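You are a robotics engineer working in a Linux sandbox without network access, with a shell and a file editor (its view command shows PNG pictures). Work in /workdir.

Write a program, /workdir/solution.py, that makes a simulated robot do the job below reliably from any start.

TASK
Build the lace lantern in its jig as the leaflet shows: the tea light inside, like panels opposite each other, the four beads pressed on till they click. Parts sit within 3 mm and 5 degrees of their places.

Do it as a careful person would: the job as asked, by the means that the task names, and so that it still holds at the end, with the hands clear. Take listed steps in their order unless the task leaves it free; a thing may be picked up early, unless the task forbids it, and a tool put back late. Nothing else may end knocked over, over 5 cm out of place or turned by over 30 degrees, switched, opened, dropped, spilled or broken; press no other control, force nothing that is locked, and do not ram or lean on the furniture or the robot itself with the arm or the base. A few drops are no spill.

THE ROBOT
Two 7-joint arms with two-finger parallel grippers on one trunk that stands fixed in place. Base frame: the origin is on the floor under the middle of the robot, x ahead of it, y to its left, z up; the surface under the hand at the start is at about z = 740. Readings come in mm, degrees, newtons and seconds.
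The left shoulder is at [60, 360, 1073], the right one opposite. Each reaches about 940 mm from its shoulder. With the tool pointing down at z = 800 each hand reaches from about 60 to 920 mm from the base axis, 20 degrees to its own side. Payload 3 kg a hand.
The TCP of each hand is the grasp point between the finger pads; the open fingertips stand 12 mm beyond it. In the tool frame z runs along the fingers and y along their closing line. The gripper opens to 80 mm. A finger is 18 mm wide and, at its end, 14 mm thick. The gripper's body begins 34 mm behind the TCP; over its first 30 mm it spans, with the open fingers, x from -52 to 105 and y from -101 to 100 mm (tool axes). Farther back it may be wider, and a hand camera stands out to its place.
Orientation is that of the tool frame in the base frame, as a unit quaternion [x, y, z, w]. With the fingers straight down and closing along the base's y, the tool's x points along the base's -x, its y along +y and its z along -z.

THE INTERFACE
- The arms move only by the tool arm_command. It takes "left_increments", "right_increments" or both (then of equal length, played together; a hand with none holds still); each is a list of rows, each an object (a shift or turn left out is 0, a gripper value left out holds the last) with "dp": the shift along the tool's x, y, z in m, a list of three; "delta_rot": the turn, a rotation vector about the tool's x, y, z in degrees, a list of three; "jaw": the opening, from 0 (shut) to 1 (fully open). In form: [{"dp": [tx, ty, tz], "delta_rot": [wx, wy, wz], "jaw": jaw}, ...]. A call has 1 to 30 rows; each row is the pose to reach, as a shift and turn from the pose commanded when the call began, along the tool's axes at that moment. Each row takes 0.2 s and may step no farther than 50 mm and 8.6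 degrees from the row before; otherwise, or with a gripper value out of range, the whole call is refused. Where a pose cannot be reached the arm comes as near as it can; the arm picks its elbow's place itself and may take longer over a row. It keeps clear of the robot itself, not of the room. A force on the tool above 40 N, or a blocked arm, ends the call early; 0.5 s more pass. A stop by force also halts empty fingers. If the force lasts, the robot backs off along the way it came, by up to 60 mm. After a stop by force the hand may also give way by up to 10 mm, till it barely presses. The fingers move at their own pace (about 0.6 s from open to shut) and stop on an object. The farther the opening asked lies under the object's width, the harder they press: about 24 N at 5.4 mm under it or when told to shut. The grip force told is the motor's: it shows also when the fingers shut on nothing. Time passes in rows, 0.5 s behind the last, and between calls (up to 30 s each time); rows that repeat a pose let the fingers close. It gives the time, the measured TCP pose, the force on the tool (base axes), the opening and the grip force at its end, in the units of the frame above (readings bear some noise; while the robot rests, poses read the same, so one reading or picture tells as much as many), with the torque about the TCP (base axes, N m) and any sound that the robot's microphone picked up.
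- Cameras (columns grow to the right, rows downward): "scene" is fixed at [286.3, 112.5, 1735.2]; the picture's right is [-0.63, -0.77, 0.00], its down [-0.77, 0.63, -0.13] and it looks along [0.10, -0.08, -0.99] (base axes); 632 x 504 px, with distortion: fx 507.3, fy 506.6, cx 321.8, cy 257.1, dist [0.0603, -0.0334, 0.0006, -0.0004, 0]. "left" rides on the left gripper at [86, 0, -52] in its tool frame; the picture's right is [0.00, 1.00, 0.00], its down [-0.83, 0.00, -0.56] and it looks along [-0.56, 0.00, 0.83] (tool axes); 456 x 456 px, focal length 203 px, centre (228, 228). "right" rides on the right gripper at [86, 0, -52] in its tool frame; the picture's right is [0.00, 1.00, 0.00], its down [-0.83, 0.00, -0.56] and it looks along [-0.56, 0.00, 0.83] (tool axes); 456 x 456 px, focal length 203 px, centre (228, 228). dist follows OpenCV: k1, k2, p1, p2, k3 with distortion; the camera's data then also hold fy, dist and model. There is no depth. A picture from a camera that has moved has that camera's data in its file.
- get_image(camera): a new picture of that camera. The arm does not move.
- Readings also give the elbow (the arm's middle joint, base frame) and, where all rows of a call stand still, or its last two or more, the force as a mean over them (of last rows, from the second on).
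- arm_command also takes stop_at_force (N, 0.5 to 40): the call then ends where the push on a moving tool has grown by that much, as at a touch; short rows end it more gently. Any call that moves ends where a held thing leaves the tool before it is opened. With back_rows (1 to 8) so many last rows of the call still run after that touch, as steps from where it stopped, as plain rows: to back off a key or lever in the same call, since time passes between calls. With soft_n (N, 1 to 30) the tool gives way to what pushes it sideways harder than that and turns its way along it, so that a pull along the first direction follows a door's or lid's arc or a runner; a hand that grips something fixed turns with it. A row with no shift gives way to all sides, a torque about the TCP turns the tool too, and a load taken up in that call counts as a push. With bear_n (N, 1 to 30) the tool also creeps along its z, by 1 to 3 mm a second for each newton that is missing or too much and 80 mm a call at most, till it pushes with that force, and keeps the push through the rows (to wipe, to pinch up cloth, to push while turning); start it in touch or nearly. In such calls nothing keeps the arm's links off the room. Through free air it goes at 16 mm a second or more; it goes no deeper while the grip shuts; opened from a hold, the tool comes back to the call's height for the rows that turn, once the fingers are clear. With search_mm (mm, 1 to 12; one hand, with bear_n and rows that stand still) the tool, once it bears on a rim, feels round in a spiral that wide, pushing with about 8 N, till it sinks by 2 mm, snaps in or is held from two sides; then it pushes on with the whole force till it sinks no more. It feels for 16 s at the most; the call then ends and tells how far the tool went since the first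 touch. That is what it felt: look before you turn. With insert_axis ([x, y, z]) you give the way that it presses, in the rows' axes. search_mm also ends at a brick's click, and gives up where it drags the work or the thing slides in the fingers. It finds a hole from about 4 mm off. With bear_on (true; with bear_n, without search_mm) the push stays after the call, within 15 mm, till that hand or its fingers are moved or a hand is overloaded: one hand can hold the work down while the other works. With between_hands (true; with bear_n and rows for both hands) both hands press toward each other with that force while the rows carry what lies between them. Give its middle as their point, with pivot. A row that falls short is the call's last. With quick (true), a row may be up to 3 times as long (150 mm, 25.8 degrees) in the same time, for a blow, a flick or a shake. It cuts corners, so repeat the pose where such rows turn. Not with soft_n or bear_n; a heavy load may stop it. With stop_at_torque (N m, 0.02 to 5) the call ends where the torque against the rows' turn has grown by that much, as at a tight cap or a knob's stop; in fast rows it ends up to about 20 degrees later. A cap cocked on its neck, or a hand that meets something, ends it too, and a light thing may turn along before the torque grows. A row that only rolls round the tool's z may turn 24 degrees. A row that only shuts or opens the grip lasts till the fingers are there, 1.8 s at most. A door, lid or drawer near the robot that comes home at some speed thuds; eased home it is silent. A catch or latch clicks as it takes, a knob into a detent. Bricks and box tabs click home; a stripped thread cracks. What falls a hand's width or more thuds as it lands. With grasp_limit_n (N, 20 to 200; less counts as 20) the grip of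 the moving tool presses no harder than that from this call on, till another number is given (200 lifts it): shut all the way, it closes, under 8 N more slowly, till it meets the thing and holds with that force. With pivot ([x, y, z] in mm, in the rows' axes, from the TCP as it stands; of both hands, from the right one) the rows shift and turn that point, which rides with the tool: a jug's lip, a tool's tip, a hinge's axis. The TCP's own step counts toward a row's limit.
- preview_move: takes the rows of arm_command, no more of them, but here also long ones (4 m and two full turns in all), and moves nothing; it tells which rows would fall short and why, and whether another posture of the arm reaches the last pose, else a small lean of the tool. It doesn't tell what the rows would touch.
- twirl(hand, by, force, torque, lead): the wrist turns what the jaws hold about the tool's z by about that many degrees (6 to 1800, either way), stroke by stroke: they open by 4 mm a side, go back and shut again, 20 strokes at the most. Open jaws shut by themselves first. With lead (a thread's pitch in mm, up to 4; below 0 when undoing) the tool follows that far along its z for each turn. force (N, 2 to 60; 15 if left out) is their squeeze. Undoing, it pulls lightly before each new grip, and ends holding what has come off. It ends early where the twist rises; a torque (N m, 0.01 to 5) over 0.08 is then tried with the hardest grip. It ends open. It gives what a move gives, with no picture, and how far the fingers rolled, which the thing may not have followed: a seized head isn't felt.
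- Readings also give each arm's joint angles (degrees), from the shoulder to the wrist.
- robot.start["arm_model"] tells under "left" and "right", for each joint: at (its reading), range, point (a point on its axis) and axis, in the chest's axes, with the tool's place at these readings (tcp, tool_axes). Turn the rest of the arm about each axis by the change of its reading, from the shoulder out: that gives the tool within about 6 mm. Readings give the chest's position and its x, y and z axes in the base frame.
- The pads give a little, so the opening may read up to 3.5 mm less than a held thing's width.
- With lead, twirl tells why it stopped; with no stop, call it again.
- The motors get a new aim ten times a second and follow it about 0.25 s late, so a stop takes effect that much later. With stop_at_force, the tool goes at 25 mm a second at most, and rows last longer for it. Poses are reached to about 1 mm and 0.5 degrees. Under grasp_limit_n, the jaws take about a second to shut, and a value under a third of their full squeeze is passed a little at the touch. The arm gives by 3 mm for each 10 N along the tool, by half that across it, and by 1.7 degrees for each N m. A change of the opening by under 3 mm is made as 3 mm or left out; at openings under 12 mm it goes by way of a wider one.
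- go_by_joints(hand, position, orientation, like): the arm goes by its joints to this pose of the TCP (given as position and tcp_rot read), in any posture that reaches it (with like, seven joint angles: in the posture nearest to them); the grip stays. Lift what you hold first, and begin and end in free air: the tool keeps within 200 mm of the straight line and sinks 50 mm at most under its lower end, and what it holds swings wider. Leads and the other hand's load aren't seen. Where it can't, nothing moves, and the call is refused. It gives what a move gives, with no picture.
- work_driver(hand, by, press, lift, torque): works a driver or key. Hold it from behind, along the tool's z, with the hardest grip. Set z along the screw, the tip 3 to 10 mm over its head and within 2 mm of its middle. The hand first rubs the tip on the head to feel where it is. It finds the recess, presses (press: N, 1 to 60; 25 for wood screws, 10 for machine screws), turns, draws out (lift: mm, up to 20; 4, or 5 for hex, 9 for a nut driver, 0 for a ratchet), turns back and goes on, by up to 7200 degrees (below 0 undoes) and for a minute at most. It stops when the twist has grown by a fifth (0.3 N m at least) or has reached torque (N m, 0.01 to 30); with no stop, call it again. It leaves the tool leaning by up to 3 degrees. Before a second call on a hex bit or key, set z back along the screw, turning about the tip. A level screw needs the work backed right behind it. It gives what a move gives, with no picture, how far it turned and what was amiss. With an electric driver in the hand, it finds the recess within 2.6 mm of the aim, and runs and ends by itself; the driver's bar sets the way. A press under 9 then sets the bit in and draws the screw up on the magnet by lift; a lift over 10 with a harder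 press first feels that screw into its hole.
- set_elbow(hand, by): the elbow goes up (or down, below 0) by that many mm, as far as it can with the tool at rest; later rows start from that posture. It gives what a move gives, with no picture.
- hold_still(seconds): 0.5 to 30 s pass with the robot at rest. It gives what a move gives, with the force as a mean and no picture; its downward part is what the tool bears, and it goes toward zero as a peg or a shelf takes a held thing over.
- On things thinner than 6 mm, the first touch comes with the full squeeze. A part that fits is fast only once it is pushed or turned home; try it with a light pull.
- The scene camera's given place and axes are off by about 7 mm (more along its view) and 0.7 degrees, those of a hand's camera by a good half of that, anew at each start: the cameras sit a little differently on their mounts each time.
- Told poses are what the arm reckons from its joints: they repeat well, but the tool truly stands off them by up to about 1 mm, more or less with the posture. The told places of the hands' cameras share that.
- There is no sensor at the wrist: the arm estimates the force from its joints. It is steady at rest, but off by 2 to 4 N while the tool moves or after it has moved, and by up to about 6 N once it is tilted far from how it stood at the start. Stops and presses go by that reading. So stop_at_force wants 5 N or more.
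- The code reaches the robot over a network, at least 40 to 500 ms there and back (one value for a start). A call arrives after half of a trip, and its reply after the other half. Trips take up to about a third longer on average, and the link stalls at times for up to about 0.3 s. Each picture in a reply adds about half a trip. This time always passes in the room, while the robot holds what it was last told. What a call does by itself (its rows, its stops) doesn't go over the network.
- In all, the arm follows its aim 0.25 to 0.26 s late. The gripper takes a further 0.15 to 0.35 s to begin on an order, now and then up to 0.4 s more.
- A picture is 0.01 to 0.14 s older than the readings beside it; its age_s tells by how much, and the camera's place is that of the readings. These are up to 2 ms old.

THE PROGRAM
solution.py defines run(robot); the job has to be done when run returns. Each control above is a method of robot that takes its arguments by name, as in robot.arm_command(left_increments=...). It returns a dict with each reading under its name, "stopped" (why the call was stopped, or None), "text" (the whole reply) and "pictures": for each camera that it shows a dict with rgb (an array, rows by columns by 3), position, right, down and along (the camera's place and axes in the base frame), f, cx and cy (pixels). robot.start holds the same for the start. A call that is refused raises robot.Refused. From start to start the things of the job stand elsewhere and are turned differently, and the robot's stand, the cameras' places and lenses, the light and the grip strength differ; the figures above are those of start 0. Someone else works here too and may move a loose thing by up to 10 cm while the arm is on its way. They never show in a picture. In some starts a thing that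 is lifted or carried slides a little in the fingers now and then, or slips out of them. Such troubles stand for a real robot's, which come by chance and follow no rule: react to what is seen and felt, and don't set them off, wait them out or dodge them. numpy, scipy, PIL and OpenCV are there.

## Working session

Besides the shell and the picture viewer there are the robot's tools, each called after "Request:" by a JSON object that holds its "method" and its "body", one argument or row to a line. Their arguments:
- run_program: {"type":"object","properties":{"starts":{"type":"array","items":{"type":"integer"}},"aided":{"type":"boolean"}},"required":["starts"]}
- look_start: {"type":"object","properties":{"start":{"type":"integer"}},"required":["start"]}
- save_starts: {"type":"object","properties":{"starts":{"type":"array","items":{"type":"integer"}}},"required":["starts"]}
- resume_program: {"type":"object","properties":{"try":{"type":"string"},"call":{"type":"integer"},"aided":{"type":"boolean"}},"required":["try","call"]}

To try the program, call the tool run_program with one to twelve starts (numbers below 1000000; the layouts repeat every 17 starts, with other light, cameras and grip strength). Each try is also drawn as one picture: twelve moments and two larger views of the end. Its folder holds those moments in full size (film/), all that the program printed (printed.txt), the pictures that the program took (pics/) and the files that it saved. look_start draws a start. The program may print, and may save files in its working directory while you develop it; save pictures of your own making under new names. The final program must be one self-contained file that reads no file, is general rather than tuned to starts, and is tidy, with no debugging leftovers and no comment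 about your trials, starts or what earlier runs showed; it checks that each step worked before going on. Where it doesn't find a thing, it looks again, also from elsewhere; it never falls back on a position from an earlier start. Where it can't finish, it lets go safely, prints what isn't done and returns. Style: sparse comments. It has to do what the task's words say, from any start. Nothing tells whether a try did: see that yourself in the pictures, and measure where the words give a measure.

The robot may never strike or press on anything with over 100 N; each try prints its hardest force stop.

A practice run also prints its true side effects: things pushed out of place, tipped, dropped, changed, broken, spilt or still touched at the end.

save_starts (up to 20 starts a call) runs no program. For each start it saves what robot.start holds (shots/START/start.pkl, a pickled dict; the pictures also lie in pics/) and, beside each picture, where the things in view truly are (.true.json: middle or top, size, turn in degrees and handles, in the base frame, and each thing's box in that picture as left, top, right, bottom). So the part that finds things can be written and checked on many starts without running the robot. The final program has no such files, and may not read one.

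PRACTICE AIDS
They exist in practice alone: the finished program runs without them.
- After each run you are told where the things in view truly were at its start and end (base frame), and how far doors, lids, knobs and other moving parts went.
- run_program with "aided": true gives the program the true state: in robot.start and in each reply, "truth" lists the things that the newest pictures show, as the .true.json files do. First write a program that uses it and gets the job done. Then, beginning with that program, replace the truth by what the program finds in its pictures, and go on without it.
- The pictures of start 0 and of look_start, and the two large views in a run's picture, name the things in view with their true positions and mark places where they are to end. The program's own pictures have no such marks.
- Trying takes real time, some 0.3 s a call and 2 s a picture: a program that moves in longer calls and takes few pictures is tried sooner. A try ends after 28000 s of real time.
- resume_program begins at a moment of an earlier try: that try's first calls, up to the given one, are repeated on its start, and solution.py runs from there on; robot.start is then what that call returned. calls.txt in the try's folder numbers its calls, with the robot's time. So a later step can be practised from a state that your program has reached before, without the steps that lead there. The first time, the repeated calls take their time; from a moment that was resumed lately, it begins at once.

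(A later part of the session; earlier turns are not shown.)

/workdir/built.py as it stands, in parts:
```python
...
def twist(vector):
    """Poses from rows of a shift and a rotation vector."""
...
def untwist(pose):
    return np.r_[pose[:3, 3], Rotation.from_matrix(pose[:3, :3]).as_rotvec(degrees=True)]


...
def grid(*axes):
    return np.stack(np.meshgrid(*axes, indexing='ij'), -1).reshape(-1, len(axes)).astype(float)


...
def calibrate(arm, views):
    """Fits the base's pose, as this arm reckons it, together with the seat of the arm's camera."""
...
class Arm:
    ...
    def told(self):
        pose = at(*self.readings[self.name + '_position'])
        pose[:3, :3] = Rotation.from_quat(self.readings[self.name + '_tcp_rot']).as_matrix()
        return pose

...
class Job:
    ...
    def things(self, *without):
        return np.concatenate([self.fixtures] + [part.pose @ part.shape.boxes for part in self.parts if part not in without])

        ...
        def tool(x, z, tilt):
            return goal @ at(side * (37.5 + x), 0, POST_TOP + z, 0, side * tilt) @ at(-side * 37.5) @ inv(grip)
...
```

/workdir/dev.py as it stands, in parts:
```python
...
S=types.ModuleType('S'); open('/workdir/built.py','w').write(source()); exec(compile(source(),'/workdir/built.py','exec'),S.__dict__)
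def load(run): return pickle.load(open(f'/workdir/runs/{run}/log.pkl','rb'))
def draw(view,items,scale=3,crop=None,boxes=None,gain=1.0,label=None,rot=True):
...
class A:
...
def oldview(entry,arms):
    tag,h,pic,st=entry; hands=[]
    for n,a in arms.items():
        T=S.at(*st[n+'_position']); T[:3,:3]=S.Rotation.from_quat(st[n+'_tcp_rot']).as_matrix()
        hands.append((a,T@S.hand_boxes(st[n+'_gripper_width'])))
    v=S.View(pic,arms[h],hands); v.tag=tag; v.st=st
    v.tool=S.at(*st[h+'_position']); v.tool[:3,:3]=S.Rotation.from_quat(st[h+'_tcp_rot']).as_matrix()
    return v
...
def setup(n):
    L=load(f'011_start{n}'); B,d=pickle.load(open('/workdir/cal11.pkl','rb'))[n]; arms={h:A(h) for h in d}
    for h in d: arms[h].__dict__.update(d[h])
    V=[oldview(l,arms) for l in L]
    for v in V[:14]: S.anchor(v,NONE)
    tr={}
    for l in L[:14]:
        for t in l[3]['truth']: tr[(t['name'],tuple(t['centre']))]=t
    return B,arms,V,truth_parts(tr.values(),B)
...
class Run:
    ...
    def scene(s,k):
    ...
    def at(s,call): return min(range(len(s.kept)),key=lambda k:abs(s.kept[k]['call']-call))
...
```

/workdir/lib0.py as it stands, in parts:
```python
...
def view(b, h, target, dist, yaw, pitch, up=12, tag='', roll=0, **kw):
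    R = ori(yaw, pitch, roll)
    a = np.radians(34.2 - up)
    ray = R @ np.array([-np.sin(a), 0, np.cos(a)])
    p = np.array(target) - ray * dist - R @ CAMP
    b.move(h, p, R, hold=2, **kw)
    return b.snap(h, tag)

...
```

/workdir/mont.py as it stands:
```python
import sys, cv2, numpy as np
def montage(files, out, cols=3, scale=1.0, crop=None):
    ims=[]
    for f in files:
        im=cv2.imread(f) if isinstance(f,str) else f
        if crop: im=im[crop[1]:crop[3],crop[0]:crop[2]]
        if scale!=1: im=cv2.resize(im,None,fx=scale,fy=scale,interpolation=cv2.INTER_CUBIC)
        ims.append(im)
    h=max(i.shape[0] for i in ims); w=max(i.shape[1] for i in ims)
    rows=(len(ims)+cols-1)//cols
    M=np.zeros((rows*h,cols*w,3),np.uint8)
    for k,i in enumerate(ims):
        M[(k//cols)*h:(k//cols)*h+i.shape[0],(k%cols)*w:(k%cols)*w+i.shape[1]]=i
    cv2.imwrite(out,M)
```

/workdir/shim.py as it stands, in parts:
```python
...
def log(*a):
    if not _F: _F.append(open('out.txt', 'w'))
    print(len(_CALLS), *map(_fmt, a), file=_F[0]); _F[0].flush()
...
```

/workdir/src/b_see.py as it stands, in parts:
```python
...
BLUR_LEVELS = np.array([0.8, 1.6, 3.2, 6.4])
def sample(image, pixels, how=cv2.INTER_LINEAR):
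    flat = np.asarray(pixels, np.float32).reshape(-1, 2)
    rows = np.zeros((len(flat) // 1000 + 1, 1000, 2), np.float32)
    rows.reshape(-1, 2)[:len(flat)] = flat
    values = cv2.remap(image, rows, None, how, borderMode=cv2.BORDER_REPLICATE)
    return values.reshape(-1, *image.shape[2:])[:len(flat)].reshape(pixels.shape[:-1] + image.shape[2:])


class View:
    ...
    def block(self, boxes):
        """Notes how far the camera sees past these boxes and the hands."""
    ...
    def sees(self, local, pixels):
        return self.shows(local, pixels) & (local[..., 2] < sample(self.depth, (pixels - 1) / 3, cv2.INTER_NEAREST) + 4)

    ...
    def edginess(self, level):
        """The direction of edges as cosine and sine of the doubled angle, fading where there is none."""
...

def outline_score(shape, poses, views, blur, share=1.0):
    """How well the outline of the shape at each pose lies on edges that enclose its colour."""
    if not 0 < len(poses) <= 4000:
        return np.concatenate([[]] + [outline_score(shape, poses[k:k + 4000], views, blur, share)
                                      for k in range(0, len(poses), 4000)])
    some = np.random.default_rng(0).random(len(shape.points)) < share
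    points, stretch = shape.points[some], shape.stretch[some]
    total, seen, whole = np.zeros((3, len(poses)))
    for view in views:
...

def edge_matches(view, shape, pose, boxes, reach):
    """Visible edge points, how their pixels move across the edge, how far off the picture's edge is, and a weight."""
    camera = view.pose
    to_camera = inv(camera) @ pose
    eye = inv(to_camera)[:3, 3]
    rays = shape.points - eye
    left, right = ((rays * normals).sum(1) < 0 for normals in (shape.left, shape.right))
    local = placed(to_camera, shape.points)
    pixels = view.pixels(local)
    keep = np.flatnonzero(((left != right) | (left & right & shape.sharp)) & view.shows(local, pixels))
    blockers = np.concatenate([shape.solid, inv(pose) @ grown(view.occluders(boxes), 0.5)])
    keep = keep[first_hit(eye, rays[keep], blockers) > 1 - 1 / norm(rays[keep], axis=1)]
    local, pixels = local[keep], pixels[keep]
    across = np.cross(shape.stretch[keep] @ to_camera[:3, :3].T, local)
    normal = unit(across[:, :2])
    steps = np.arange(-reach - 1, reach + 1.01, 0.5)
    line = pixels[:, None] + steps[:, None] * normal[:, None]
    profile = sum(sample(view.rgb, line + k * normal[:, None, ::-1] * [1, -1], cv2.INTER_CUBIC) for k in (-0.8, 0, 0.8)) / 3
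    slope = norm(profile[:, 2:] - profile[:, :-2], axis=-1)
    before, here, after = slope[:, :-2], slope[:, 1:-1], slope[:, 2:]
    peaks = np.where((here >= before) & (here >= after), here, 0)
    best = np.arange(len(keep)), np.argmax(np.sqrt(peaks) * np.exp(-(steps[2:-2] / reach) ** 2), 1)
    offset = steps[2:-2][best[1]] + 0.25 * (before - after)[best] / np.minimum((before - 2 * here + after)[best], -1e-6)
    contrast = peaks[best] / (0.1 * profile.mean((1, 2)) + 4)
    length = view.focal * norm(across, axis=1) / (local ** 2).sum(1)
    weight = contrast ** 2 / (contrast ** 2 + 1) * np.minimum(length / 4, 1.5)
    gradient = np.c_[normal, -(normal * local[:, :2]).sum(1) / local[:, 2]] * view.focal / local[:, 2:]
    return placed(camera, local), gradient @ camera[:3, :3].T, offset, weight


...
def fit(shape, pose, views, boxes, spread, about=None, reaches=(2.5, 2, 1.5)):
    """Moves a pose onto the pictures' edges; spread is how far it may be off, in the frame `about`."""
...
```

```bash
cd /workdir && export OMP_NUM_THREADS=1 OPENBLAS_NUM_THREADS=1 && python3 - <<'E'
s=open('src/b_see.py').read()
old=s[s.index("def outline_score"):s.index("def edge_matches")]
new='''def outline_evidence(shape, poses, view, blur, share=1.0):
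    """Per pose, in pixels of outline: how much lies on edges that enclose the shape's colour, how much is seen, and all."""
    if len(poses) > 4000:
        return np.hstack([outline_evidence(shape, poses[k:k + 4000], view, blur, share) for k in range(0, len(poses), 4000)])
    some = np.random.default_rng(0).random(len(shape.points)) < share
    points, stretch = shape.points[some], shape.stretch[some]
    to_camera = (inv(view.pose) @ poses).astype(np.float32)
    eyes = -np.einsum('nji,nj->ni', to_camera[:, :3, :3], to_camera[:, :3, 3])
    left, right = (eyes @ normals[some].T > (normals[some] * points).sum(1) for normals in (shape.left, shape.right))
    which, edge = np.nonzero(left != right)
    local = (to_camera[:, :3, :3] @ points.T + to_camera[:, :3, 3:])[which, :, edge]
    (x, y, z), (dx, dy, dz) = local.T, (to_camera[:, :3, :3] @ stretch.T)[which, :, edge].T
    across = np.stack([dy * z - dz * y, dz * x - dx * z])
    length = np.hypot(*across) + 1e-6
    nx, ny = across / np.where(left[which, edge], -length, length)
    distance = np.median(norm(eyes - shape.middle, axis=1))
    level = int(np.argmin(np.abs(np.log(BLUR_LEVELS * distance / (blur * view.focal)))))
    pixels, outward = view.pixels(local), np.c_[nx, ny] * (0.7 + BLUR_LEVELS[level])
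    field, likeness = sample(view.edginess(level), pixels), view.likeness(shape.colour, level)
    agree = field[:, 0] * (nx * nx - ny * ny) + field[:, 1] * 2 * nx * ny
    inside, outside = sample(likeness, pixels - outward), sample(likeness, pixels + outward)
    value = 0.8 * agree * (0.3 + 0.7 * inside) + 0.2 * (inside - outside)
    length *= view.focal / (x * x + y * y + z * z)
    visible = length * view.sees(local, pixels)
    return np.array([np.bincount(which, amount, len(poses)) for amount in (visible * value, visible, length)])


def outline_score(shape, poses, views, blur, share=1.0):
    """How well the visible outline of the shape fits the pictures at each pose, up to 1."""
    if not len(poses):
        return np.zeros(0)
    total, seen, whole = sum(outline_evidence(shape, poses, view, blur, share) for view in views)
    return total / (seen + 0.15 * whole / len(views) ** 0.5 + 1e-9)


'''
open('src/b_see.py','w').write(s.replace(old,new))
E
cat > t7.py <<'E'
from dev import *
from numpy.linalg import inv,norm
r=Run('013_start0')
for c in (55,77,80,100,103,178,200,231,234,261):
    e,job,views,part=r.scene(r.at(c)); tool=e['tool']; shape=part.shape
    first=[k for k in r.kept if k['tag']=='measure' and k['part']==e['part'] and k['name']==e['name']][0]
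    grip=first['grip']; boxes=job.things(part)
    for v in views: v.block(boxes)
    p=S.fit(shape,tool@grip,views,boxes,[1,.7,1,.5,.8,1],tool,(3,2.5,2,1.5,1.5)); g=inv(tool)@p
    ch=S.grid(np.arange(-6,6.1,1.5),[0],np.arange(-9,25,1.5),[0],np.arange(-12,12.1,1.5),[0]); k0=np.argmin(norm(ch,axis=1))
    out=[]
    for blur in (0.6,1.2,2):
        ev=[S.outline_evidence(shape,tool@S.twist(ch)@g,v,blur) for v in views]
        for base in (0.2,):
            sc=[(a[0]-base*a[1]) for a in ev]; sc.append(sum(s/np.sqrt(a[2,k0]) for s,a in zip(sc,ev)))
            out.append(' '.join(f'{ch[np.argmax(s)][[0,2,4]]}{s.max():.1f}/{s[k0]:.1f}' for s in sc))
    print(c,e['name'],*out,sep='\n    ')
E
python3 t7.py
```

```text
55
    tea light
    [-1.5  1.5 -3. ]39.2/36.3 [ -6.    7.5 -12. ]2.1/0.0 [-1.5  1.5 -3. ]2.3/2.1
    [ 1.5 -3.   4.5]32.5/23.5 [ -6.    7.5 -12. ]2.1/0.0 [ 1.5 -3.   4.5]1.9/1.4
    [ 0.  -3.   7.5]8.8/-10.0 [ -6.    7.5 -12. ]2.1/0.0 [ 0.  -3.   7.5]0.5/-0.6
77
    post
    [ 1.5  1.5 -3. ]420.6/396.3 [ 4.5 -1.5 -3. ]66.0/60.2 [ 1.5  1.5 -1.5]16.8/16.1
    [ 1.5  1.5 -3. ]460.8/446.3 [ 4.5 -1.5 -3. ]66.0/60.2 [ 1.5  1.5 -1.5]18.1/17.7
    [0. 0. 3.]417.8/410.1 [ 4.5 -1.5 -3. ]66.0/60.2 [0. 0. 0.]16.5/16.5
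80
    post
    [-1.5  0.   1.5]424.7/410.0 [ 3.  9. -3.]64.5/47.0 [ 3.   1.5 -3. ]16.5/15.9
    [0. 3. 0.]457.3/437.6 [ 3.  9. -3.]64.5/47.0 [0. 3. 0.]17.7/16.7
    [-1.5  1.5  6. ]429.0/413.4 [ 3.  9. -3.]64.5/47.0 [-1.5  1.5  1.5]16.2/16.0
100
    post
    [0. 0. 0.]428.7/428.7 [ 1.5  6.  -1.5]37.8/36.2 [0. 0. 0.]16.2/16.2
    [ 0.   3.  -1.5]452.2/448.0 [ 1.5  6.  -1.5]37.8/36.2 [0. 0. 0.]16.8/16.8
    [1.5 0.  4.5]414.4/412.0 [ 1.5  6.  -1.5]37.8/36.2 [0. 0. 0.]15.6/15.6
103
    post
    [1.5 1.5 0. ]422.9/403.0 [ 1.5  7.5 -1.5]36.3/32.5 [ 1.5  1.5 -1.5]15.6/15.1
    [-1.5  3.   1.5]449.9/426.7 [ 1.5  7.5 -1.5]36.3/32.5 [-1.5  3.   1.5]16.4/15.9
    [1.5 0.  1.5]421.6/395.4 [ 1.5  7.5 -1.5]36.3/32.5 [0.  0.  1.5]15.1/14.9
178
    post
    [ 0.   1.5 -1.5]396.5/380.1 [ 4.5 -1.5 -1.5]29.4/13.1 [ 0.   1.5 -1.5]13.5/13.1
    [ 0.   1.5 -1.5]418.5/407.0 [ 4.5 -1.5 -1.5]29.4/13.1 [ 0.   1.5 -1.5]14.2/14.0
    [0. 0. 0.]366.2/366.2 [ 4.5 -1.5 -1.5]29.4/13.1 [0. 0. 3.]13.0/12.7
200
    post
    [ 0.   0.  -1.5]440.9/436.0 [ 3.  -1.5 -1.5]110.9/97.4 [ 1.5 -1.5 -1.5]19.3/19.2
    [ 0.   0.  -1.5]453.1/450.9 [ 3.  -1.5 -1.5]110.9/97.4 [ 3.  -1.5 -1.5]20.1/19.7
    [0.  0.  4.5]430.0/417.5 [ 3.  -1.5 -1.5]110.9/97.4 [ 3.  -1.5 -1.5]19.5/18.6
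231
    pink panel
    [-4.5  0.   4.5]127.4/109.8 [ 0.  -1.5  1.5]82.6/76.6 [0.  0.  1.5]12.2/11.5
    [-6.  -1.5  6. ]122.2/109.2 [ 0.  -1.5  1.5]82.6/76.6 [0.  0.  1.5]12.0/11.5
    [-3.  -4.5  6. ]70.6/57.9 [1.5 0.  0. ]79.0/74.9 [1.5 0.  1.5]8.9/8.6
234
    pink panel
    [-6.  3.  6.]122.6/85.9 [ 1.5 -1.5  0. ]67.3/64.6 [ 0.  -1.5  0. ]10.7/9.4
    [-6.  3.  6.]120.1/87.2 [ 1.5 -1.5  0. ]67.3/64.6 [ 0.  -1.5  0. ]10.7/9.5
    [-3.  -3.   7.5]68.1/42.7 [ 1.5 -1.5  1.5]63.7/58.8 [ 0.  -1.5  4.5]7.9/6.7
261
    pink panel
    [-3.  -1.5  1.5]138.6/130.8 [ 6.   1.5 -3. ]42.2/34.2 [ 1.5  1.5 -3. ]9.9/9.8
    [-3.  -1.5  1.5]133.6/128.9 [ 6.   1.5 -3. ]42.2/34.2 [4.5 0.  0. ]9.9/9.7
    [ 0.  -7.5  4.5]83.8/78.9 [ 4.5 -3.  -6. ]37.1/31.2 [ 4.5 -3.  -6. ]7.3/6.8
```

```bash
cd /workdir && export OMP_NUM_THREADS=1 OPENBLAS_NUM_THREADS=1 && cat > t7.py <<'E'
from dev import *
from numpy.linalg import inv,norm
r=Run('013_start0'); ims=[]
for c in (77,100,178,200):
    e,job,views,part=r.scene(r.at(c)); tool=e['tool']; shape=part.shape
    first=[k for k in r.kept if k['tag']=='measure' and k['part']==e['part'] and k['name']==e['name']][0]
    grip=first['grip']; boxes=job.things(part)
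    for v in views: v.block(boxes)
    print(c,S.untwist(tool),S.untwist(grip),S.untwist(views[1].pose))
    ims.append(draw(views[1],[(shape,tool@grip),(S.BASE,np.eye(4))],5,480,job.things(part,job.base),1.5,str(c)))
    ims.append(draw(views[0],[(shape,tool@grip),(S.BASE,np.eye(4))],1.05,None,job.things(part,job.base),1.5,str(c)))
montage([cv2.resize(i,(480,480)) for i in ims],'v/a.png',4)
E
python3 t7.py
```

```text
77 [ 42.71 -41.82 122.9    0.13 179.89  -0.36] [  0.54  -0.    85.76   0.08 179.93  -0.23] [-113.94 -300.02  330.27   23.96  141.52   89.19]
100 [-41.89 -42.17 122.71   0.85 179.89   0.18] [   0.12    0.     86.02   -0.3  -179.97   -0.03] [-117.55 -432.09  372.91   88.53  127.79   39.48]
178 [ 42.36  42.58 123.11  -0.05 179.54  -0.18] [   0.52    0.     85.84 -127.16 -127.37    0.24] [-117.49 -432.11  372.88   88.53  127.78   39.48]
200 [ -41.04   41.93  123.51 -127.53 -126.53   -0.18] [  0.04   0.    86.16 179.8   -0.2    0.23] [-140.01 -235.21  293.15   36.1   135.33   85.04]
```

View /workdir/v/a.png

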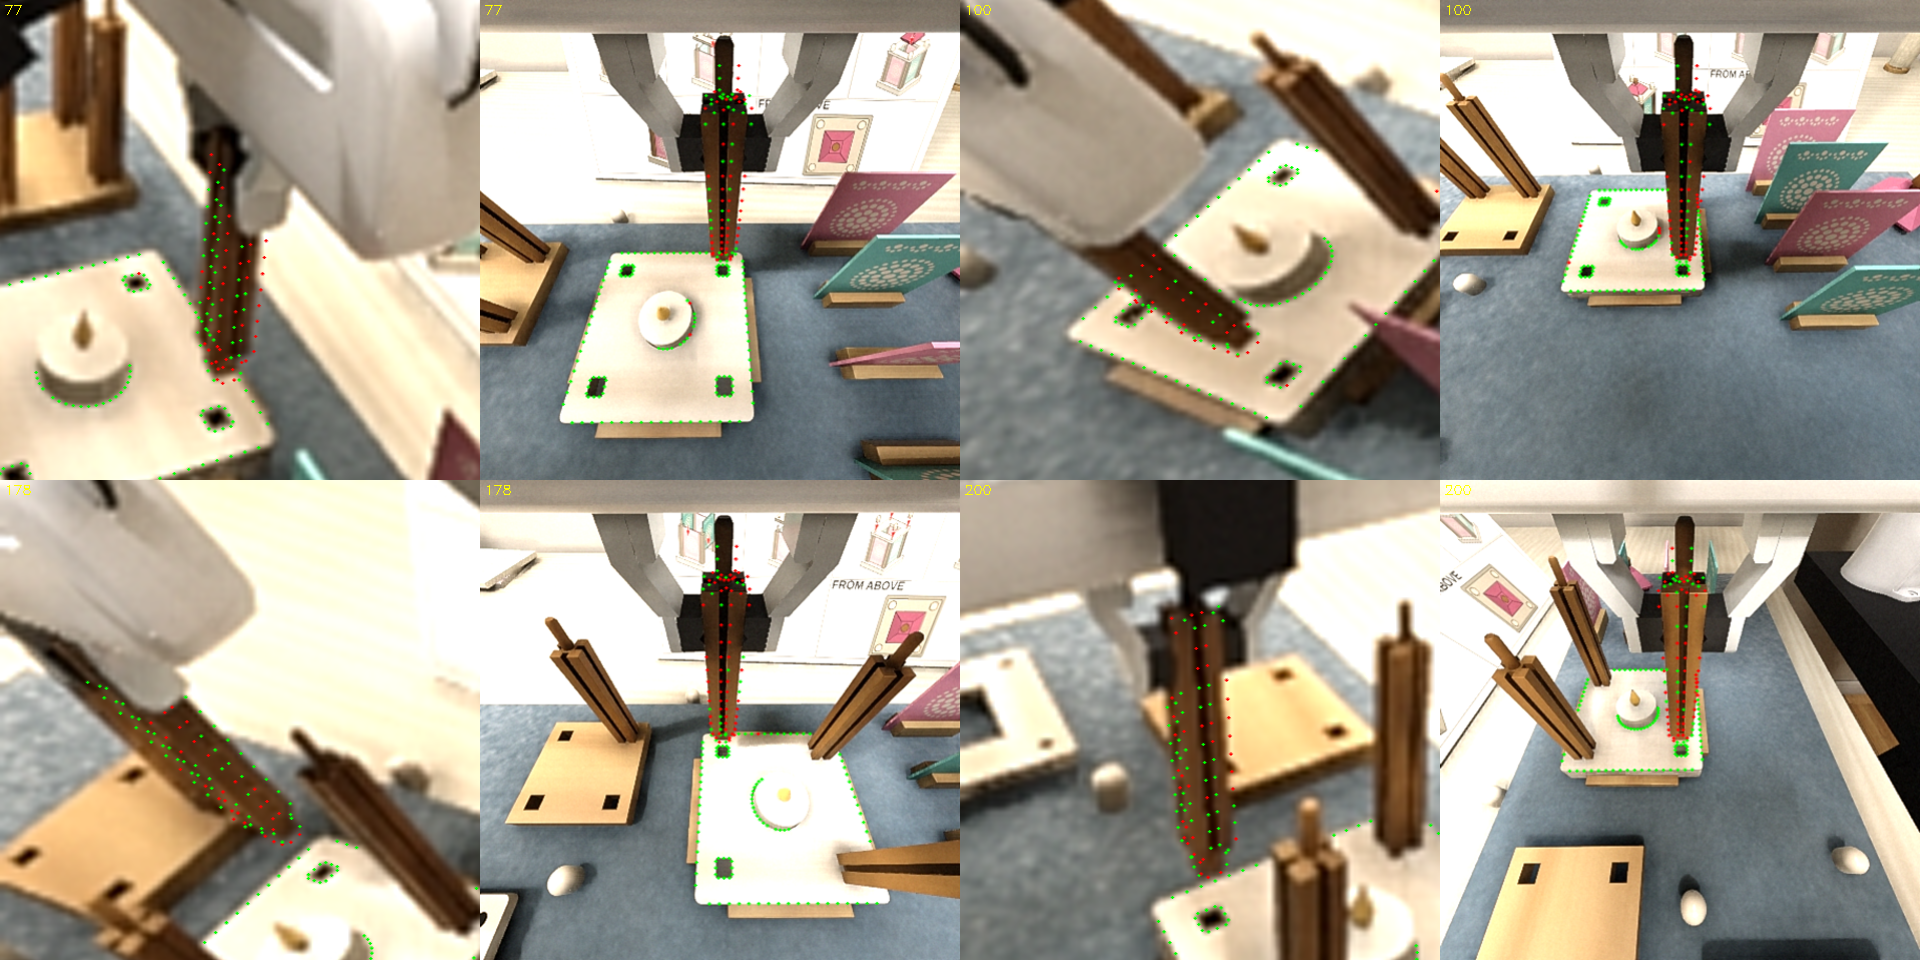

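```bash
cd /workdir && export OMP_NUM_THREADS=1 OPENBLAS_NUM_THREADS=1 && cat > t8.py <<'E'
from dev import *
from numpy.linalg import inv,norm
r=Run('013_start0'); last={}
print(r.calls[75][2].keys()); print(r.calls[75][2]['text']); print(r.calls[75][2]['pictures'])
for k,(n,kw,o) in enumerate(r.calls[:215]):
    if n=='arm_command': last=o
    if n=='get_image' and kw['camera']=='left':
        h='left'; p=o['pictures'][h]
        T=np.eye(4); T[:3,:3]=S.Rotation.from_quat(last[h+'_tcp_rot']).as_matrix(); T[:3,3]=last[h+'_position']
        C=S.at(*p['position']); C[:3,:3]=S.Rotation.from_matrix(np.c_[p['right'],p['down'],p['along']]).as_matrix()
        print(k+1,r.calls[k-1][0],S.untwist(inv(T)@C),round(p.get('age_s',-1),2))
E
python3 t8.py
```

```text
dict_keys(['stopped', 'text', 'taken', 'pictures'])
taken
{'left': {'position': array([456.8, -53.8, 939.4]), 'right': array([ 0.,  1., -0.]), 'down': array([ 0.83, -0.  ,  0.56]), 'along': array([ 0.56, -0.  , -0.83]), 'f': 203.4, 'cx': 228.0, 'cy': 228.0, 'age_s': 0.096}}
2 arm_command [ 87.84   1.39 -50.7  -26.8  -26.79  87.11] 0.11
8 arm_command [ 87.91   1.19 -50.75 -26.89 -26.89  87.08] 0.1
11 arm_command [ 87.22   1.26 -50.89 -26.85 -26.89  87.14] 0.09
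14 arm_command [ 86.01   1.95 -51.43 -26.82 -26.85  87.12] 0.11
17 arm_command [ 87.98   1.08 -52.09 -26.68 -26.8   87.09] 0.09
20 arm_command [ 87.77  -1.32 -51.3  -26.76 -26.74  87.11] 0.11
23 arm_command [ 88.2   -0.42 -52.27 -26.68 -26.92  87.15] 0.1
55 get_image [ 88.17  -1.18 -52.47 -26.82 -26.84  87.13] 0.09
58 get_image [ 88.14  -1.09 -52.46 -26.82 -26.84  87.13] 0.09
65 get_image [ 88.17  -1.18 -52.47 -26.82 -26.84  87.13] 0.12
70 arm_command [ 87.73   1.1  -51.48 -26.76 -26.81  87.14] 0.11
76 arm_command [ 88.2    1.32 -51.38 -26.84 -26.8   87.19] 0.1
79 arm_command [ 88.09   1.31 -51.2  -26.76 -26.87  87.25] 0.09
88 arm_command [ 88.09   1.16 -51.6  -26.79 -26.83  87.1 ] 0.1
93 arm_command [ 88.39   1.35 -51.35 -26.8  -26.86  87.24] 0.1
99 arm_command [ 88.12   1.52 -51.27 -26.74 -26.83  87.18] 0.09
102 arm_command [ 87.97   1.83 -51.13 -26.82 -26.86  87.19] 0.11
114 arm_command [ 87.99   1.03 -51.34 -26.76 -26.73  87.25] 0.12
117 arm_command [ 87.85   1.05 -51.53 -26.74 -26.81  87.15] 0.09
129 arm_command [ 87.85   1.13 -51.35 -26.82 -26.72  87.12] 0.12
132 arm_command [ 87.98   1.25 -51.33 -26.71 -26.82  87.09] 0.12
141 arm_command [ 87.96   1.42 -51.13 -26.67 -26.85  87.22] 0.09
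144 arm_command [ 88.22   1.52 -51.2  -26.86 -26.87  87.16] 0.09
151 arm_command [ 87.97   1.17 -51.28 -26.92 -26.75  87.07] 0.11
154 arm_command [ 87.82   1.25 -51.62 -26.82 -26.73  87.15] 0.09
167 arm_command [ 87.69   1.35 -51.28 -26.77 -26.8   87.15] 0.1
171 arm_command [ 88.42   0.96 -51.27 -26.81 -26.84  87.19] 0.09
177 arm_command [ 87.89   1.2  -51.41 -26.73 -26.74  87.13] 0.1
180 arm_command [ 87.98   1.38 -51.49 -26.79 -26.87  87.21] 0.11
187 arm_command [ 88.09   1.3  -51.01 -26.91 -26.92  87.2 ] 0.09
193 arm_command [ 87.53  -1.58 -51.53 -26.72 -26.86  87.16] 0.1
199 arm_command [ 87.68  -2.19 -51.4  -26.87 -26.83  87.17] 0.11
202 arm_command [ 87.81  -1.52 -51.38 -26.73 -26.83  87.15] 0.09
215 arm_command [ 87.87  -1.47 -51.41 -26.81 -26.82  87.16] 0.09
```

```bash
cd /workdir && export OMP_NUM_THREADS=1 OPENBLAS_NUM_THREADS=1 && cat > t8.py <<'E'
from dev import *
from numpy.linalg import inv,norm
cal=pickle.load(open('cal11.pkl','rb'))
for n in range(1,13):
    L=load(f'011_start{n}'); B,d=cal[n]
    for h in ('left','right'):
        A_,b_=[],[]
        for tag,hh,p,st in L:
            if hh!=h: continue
            C=np.c_[p['right'],p['down'],p['along']]
            A_.append(np.c_[C,np.eye(3)]); b_.append(p['position']-np.array(st[h+'_position']))
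        A_=np.concatenate(A_); b_=np.concatenate(b_); x=np.linalg.lstsq(A_,b_,rcond=None)[0]
        print(n,h[0],len(b_)//3,x,'rms',np.std(b_-A_@x).round(2),'kit-B',d[h]['kit'][:3,3]-B,'minus b',d[h]['kit'][:3,3]-B-x[3:])
print(repr(p['right'].tolist()),p['position'].tolist())
E
python3 t8.py
```

```text
1 l 22 [ -0.04 -42.02 -91.94   0.2    1.58  -0.8 ] rms 0.2 kit-B [ 0.23  1.44 -0.66] minus b [ 0.03 -0.13  0.13]
1 r 19 [ -0.1  -42.29 -91.5   -0.35  -0.11   0.6 ] rms 0.22 kit-B [0.02 0.52 1.35] minus b [0.37 0.63 0.75]
2 l 22 [  0.08 -42.48 -91.3    0.95  -1.48  -0.31] rms 0.22 kit-B [ 0.84 -1.58 -0.4 ] minus b [-0.11 -0.1  -0.09]
2 r 19 [  0.01 -43.16 -91.56   0.27   0.22   0.58] rms 0.24 kit-B [-1.15 -0.24  2.66] minus b [-1.42 -0.46  2.07]
3 l 22 [  0.08 -42.09 -91.81  -0.49  -1.68  -0.67] rms 0.24 kit-B [-0.19 -1.42 -0.6 ] minus b [0.3  0.26 0.06]
3 r 19 [ -0.04 -42.15 -91.33   0.38  -0.09   0.71] rms 0.22 kit-B [1.02 0.35 1.05] minus b [0.64 0.43 0.34]
4 l 22 [  0.05 -41.91 -92.33  -0.76   1.67  -1.3 ] rms 0.25 kit-B [-1.12  1.31 -0.74] minus b [-0.37 -0.36  0.56]
4 r 19 [  0.03 -42.35 -91.36  -0.21  -0.27   0.78] rms 0.18 kit-B [ 0.04 -0.3   0.81] minus b [ 0.25 -0.03  0.03]
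5 l 22 [ -0.05 -41.94 -91.9   -1.81  -0.51  -0.86] rms 0.21 kit-B [-0.97 -0.52 -0.91] minus b [ 0.84 -0.01 -0.05]
5 r 19 [ -0.13 -42.11 -91.68   0.18  -0.28   0.57] rms 0.26 kit-B [ 0.63 -0.42  0.18] minus b [ 0.46 -0.14 -0.38]
6 l 22 [  0.33 -42.28 -91.4   -1.63   1.32  -0.46] rms 0.21 kit-B [-1.35  1.66 -0.71] minus b [ 0.28  0.34 -0.25]
6 r 19 [  0.07 -42.09 -91.75  -0.27  -0.42   0.48] rms 0.22 kit-B [ 0.13 -0.61  0.59] minus b [ 0.41 -0.19  0.11]
7 l 22 [  0.04 -42.04 -91.82  -0.21   1.43  -0.59] rms 0.16 kit-B [0.67 2.45 0.19] minus b [0.88 1.02 0.78]
7 r 19 [ -0.08 -44.27 -91.63  -0.17  -0.05   0.55] rms 0.14 kit-B [0.31 0.31 0.07] minus b [ 0.48  0.36 -0.49]
8 l 23 [  0.24 -42.21 -91.66  -0.44  -2.14  -0.77] rms 0.19 kit-B [-0.75 -2.39 -0.12] minus b [-0.31 -0.25  0.66]
8 r 19 [  0.06 -42.   -91.69   0.4    0.01   0.45] rms 0.2 kit-B [-0.09  0.29  0.25] minus b [-0.49  0.29 -0.2 ]
9 l 22 [  0.14 -42.36 -91.52   0.18   1.68  -0.34] rms 0.2 kit-B [-0.26  0.91 -1.88] minus b [-0.43 -0.76 -1.54]
9 r 19 [ -0.07 -42.19 -91.48  -0.32   0.02   0.59] rms 0.22 kit-B [-0.37  0.43  0.58] minus b [-0.05  0.4  -0.01]
10 l 22 [  0.21 -42.39 -91.39  -0.8    1.04  -0.22] rms 0.2 kit-B [-1.87  0.35 -0.13] minus b [-1.08 -0.68  0.09]
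10 r 19 [  0.04 -42.4  -91.29  -0.09  -0.23   0.75] rms 0.19 kit-B [-0.25 -0.69  0.29] minus b [-0.16 -0.46 -0.47]
11 l 22 [ -0.21 -42.13 -91.56   1.04   1.52  -0.47] rms 0.17 kit-B [1.32 0.62 0.15] minus b [ 0.27 -0.9   0.62]
11 r 19 [ -0.02 -42.28 -91.45  -0.33   0.07   0.7 ] rms 0.2 kit-B [-0.18 -0.18  0.51] minus b [ 0.15 -0.26 -0.19]
12 l 22 [  0.04 -42.22 -91.81   0.71  -1.54  -0.68] rms 0.2 kit-B [ 0.71 -1.71 -1.2 ] minus b [ 0.   -0.17 -0.52]
12 r 19 [ -0.15 -41.9  -91.84   0.14   0.21   0.21] rms 0.23 kit-B [-0.17  0.66  0.45] minus b [-0.31  0.45  0.24]
[-1.0, -0.0044, 0.0031] [555.4, -440.9, 1040.6]
```

```bash
cd /workdir && export OMP_NUM_THREADS=1 OPENBLAS_NUM_THREADS=1 && cat > t8.py <<'E'
from dev import *
from numpy.linalg import inv,norm
cal=pickle.load(open('cal11.pkl','rb'))
for n in range(1,13,1):
    L=load(f'011_start{n}'); B,d=cal[n]; out=[]
    for mode in (0,1):
        arms={h:A(h) for h in d}
        for h in d: arms[h].kit=S.at(*B); 
        V=[oldview(l,arms) for l in L[:14]]
        for v in V:
            if mode: v.told[:3,3]=v.tool[:3,3]+v.told[:3,:3]@[0,-42.2,-91.5]
        for h in arms:
            vs=[v for v in V if v.arm is arms[h] and v.tag!='cal 240 0 -25']
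            S.calibrate(arms[h],vs); e=np.array([v.own_error[:3,3] for v in vs])
            out.append(f'{h[0]}{mode} {np.sqrt((e**2).mean()):.2f} {arms[h].kit[:3,3]-B}')
    print(n,*out)
E
python3 t8.py
```

```text
1 l0 0.12 [ 0.21  1.46 -0.49] r0 0.13 [-0.02  0.53  1.67] l1 0.13 [-0.09 -0.1  -0.13] r1 0.11 [0.34 0.61 0.92]
2 l0 0.15 [ 0.8  -1.54 -0.11] r0 0.26 [-1.15 -0.34  2.46] l1 0.14 [-0.06 -0.02 -0.4 ] r1 0.25 [-1.58 -0.6   2.1 ]
3 l0 0.11 [-0.21 -1.43 -0.46] r0 0.08 [0.97 0.36 1.46] l1 0.18 [0.15 0.23 0.13] r1 0.10 [0.43 0.34 0.36]
4 l0 0.12 [-1.12  1.34 -0.76] r0 0.06 [ 0.02 -0.3   1.  ] l1 0.23 [-0.48 -0.3   0.19] r1 0.07 [0.28 0.03 0.44]
5 l0 0.13 [-0.95 -0.52 -1.04] r0 0.11 [ 0.65 -0.43  0.08] l1 0.14 [ 0.84 -0.03 -0.37] r1 0.11 [0.35 0.17 0.14]
6 l0 0.07 [-1.4   1.66 -0.23] r0 0.11 [ 0.17 -0.62  0.29] l1 0.15 [ 0.28  0.31 -0.57] r1 0.13 [ 0.21 -0.24  0.7 ]
7 l0 0.17 [0.64 2.39 0.54] r0 0.08 [ 0.35  0.3  -0.21] l1 0.09 [0.85 0.97 0.95] r1 0.09 [ 0.47  0.36 -0.68]
8 l0 0.20 [-0.65 -2.35 -0.89] r0 0.13 [-0.14  0.24  0.68] l1 0.19 [-0.21 -0.25 -0.44] r1 0.14 [-0.67  0.27  0.83]
9 l0 0.23 [-0.19  0.89 -2.41] r0 0.09 [-0.39  0.42  0.74] l1 0.25 [-0.28 -0.8  -1.84] r1 0.10 [ 0.12  0.33 -0.21]
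10 l0 0.16 [-1.89  0.42  0.12] r0 0.14 [-0.3  -0.7   0.64] l1 0.16 [-1.07 -0.61  0.09] r1 0.15 [-0.31 -0.3  -0.7 ]
11 l0 0.12 [1.25 0.59 0.66] r0 0.13 [-0.23 -0.19  0.89] l1 0.11 [ 0.3  -0.89  0.79] r1 0.11 [ 0.03 -0.22  0.07]
12 l0 0.18 [ 0.8  -1.74 -1.88] r0 0.14 [-0.16  0.66  0.42] l1 0.28 [ 0.11 -0.16 -0.94] r1 0.20 [-0.44  0.36 -0.37]
```

```bash
cd /workdir && python3 - <<'E'
import pickle,numpy as np
np.set_printoptions(precision=2,suppress=True)
for n in range(0,13):
    s=pickle.load(open(f'shots/{n}/start.pkl','rb'))
    print(n,*[s['pictures'][h]['position']-np.array(s[h+'_position'])-np.c_[s['pictures'][h]['right'],s['pictures'][h]['down'],s['pictures'][h]['along']]@[0,-42.2,-91.5] for h in('left','right')])
E
```

```text
0 [-1.74  1.12 -0.71] [-0.39 -0.3   0.71]
1 [ 0.2   1.91 -0.58] [-0.19 -0.28  0.66]
2 [ 0.94 -1.17 -0.65] [-0.63  0.62  0.21]
3 [-0.58 -1.57 -0.32] [ 0.36 -0.36  0.75]
4 [-0.73  1.8  -0.59] [-0.08 -0.02  0.59]
5 [-1.81 -0.56 -0.41] [ 0.25 -0.25  1.04]
6 [-1.5   1.49 -0.74] [-0.31 -0.14  0.83]
7 [-0.36  1.53 -0.28] [-1.93 -0.06 -0.64]
8 [-0.24 -1.82 -0.71] [0.63 0.28 0.74]
9 [ 0.01  1.92 -0.37] [-0.33 -0.05  0.8 ]
10 [-0.79  1.12 -0.5 ] [-0.51 -0.41  0.47]
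11 [ 1.18  1.05 -0.52] [-0.13 -0.35  0.71]
12 [ 0.4  -1.58 -0.55] [0.4  0.13 0.74]
```

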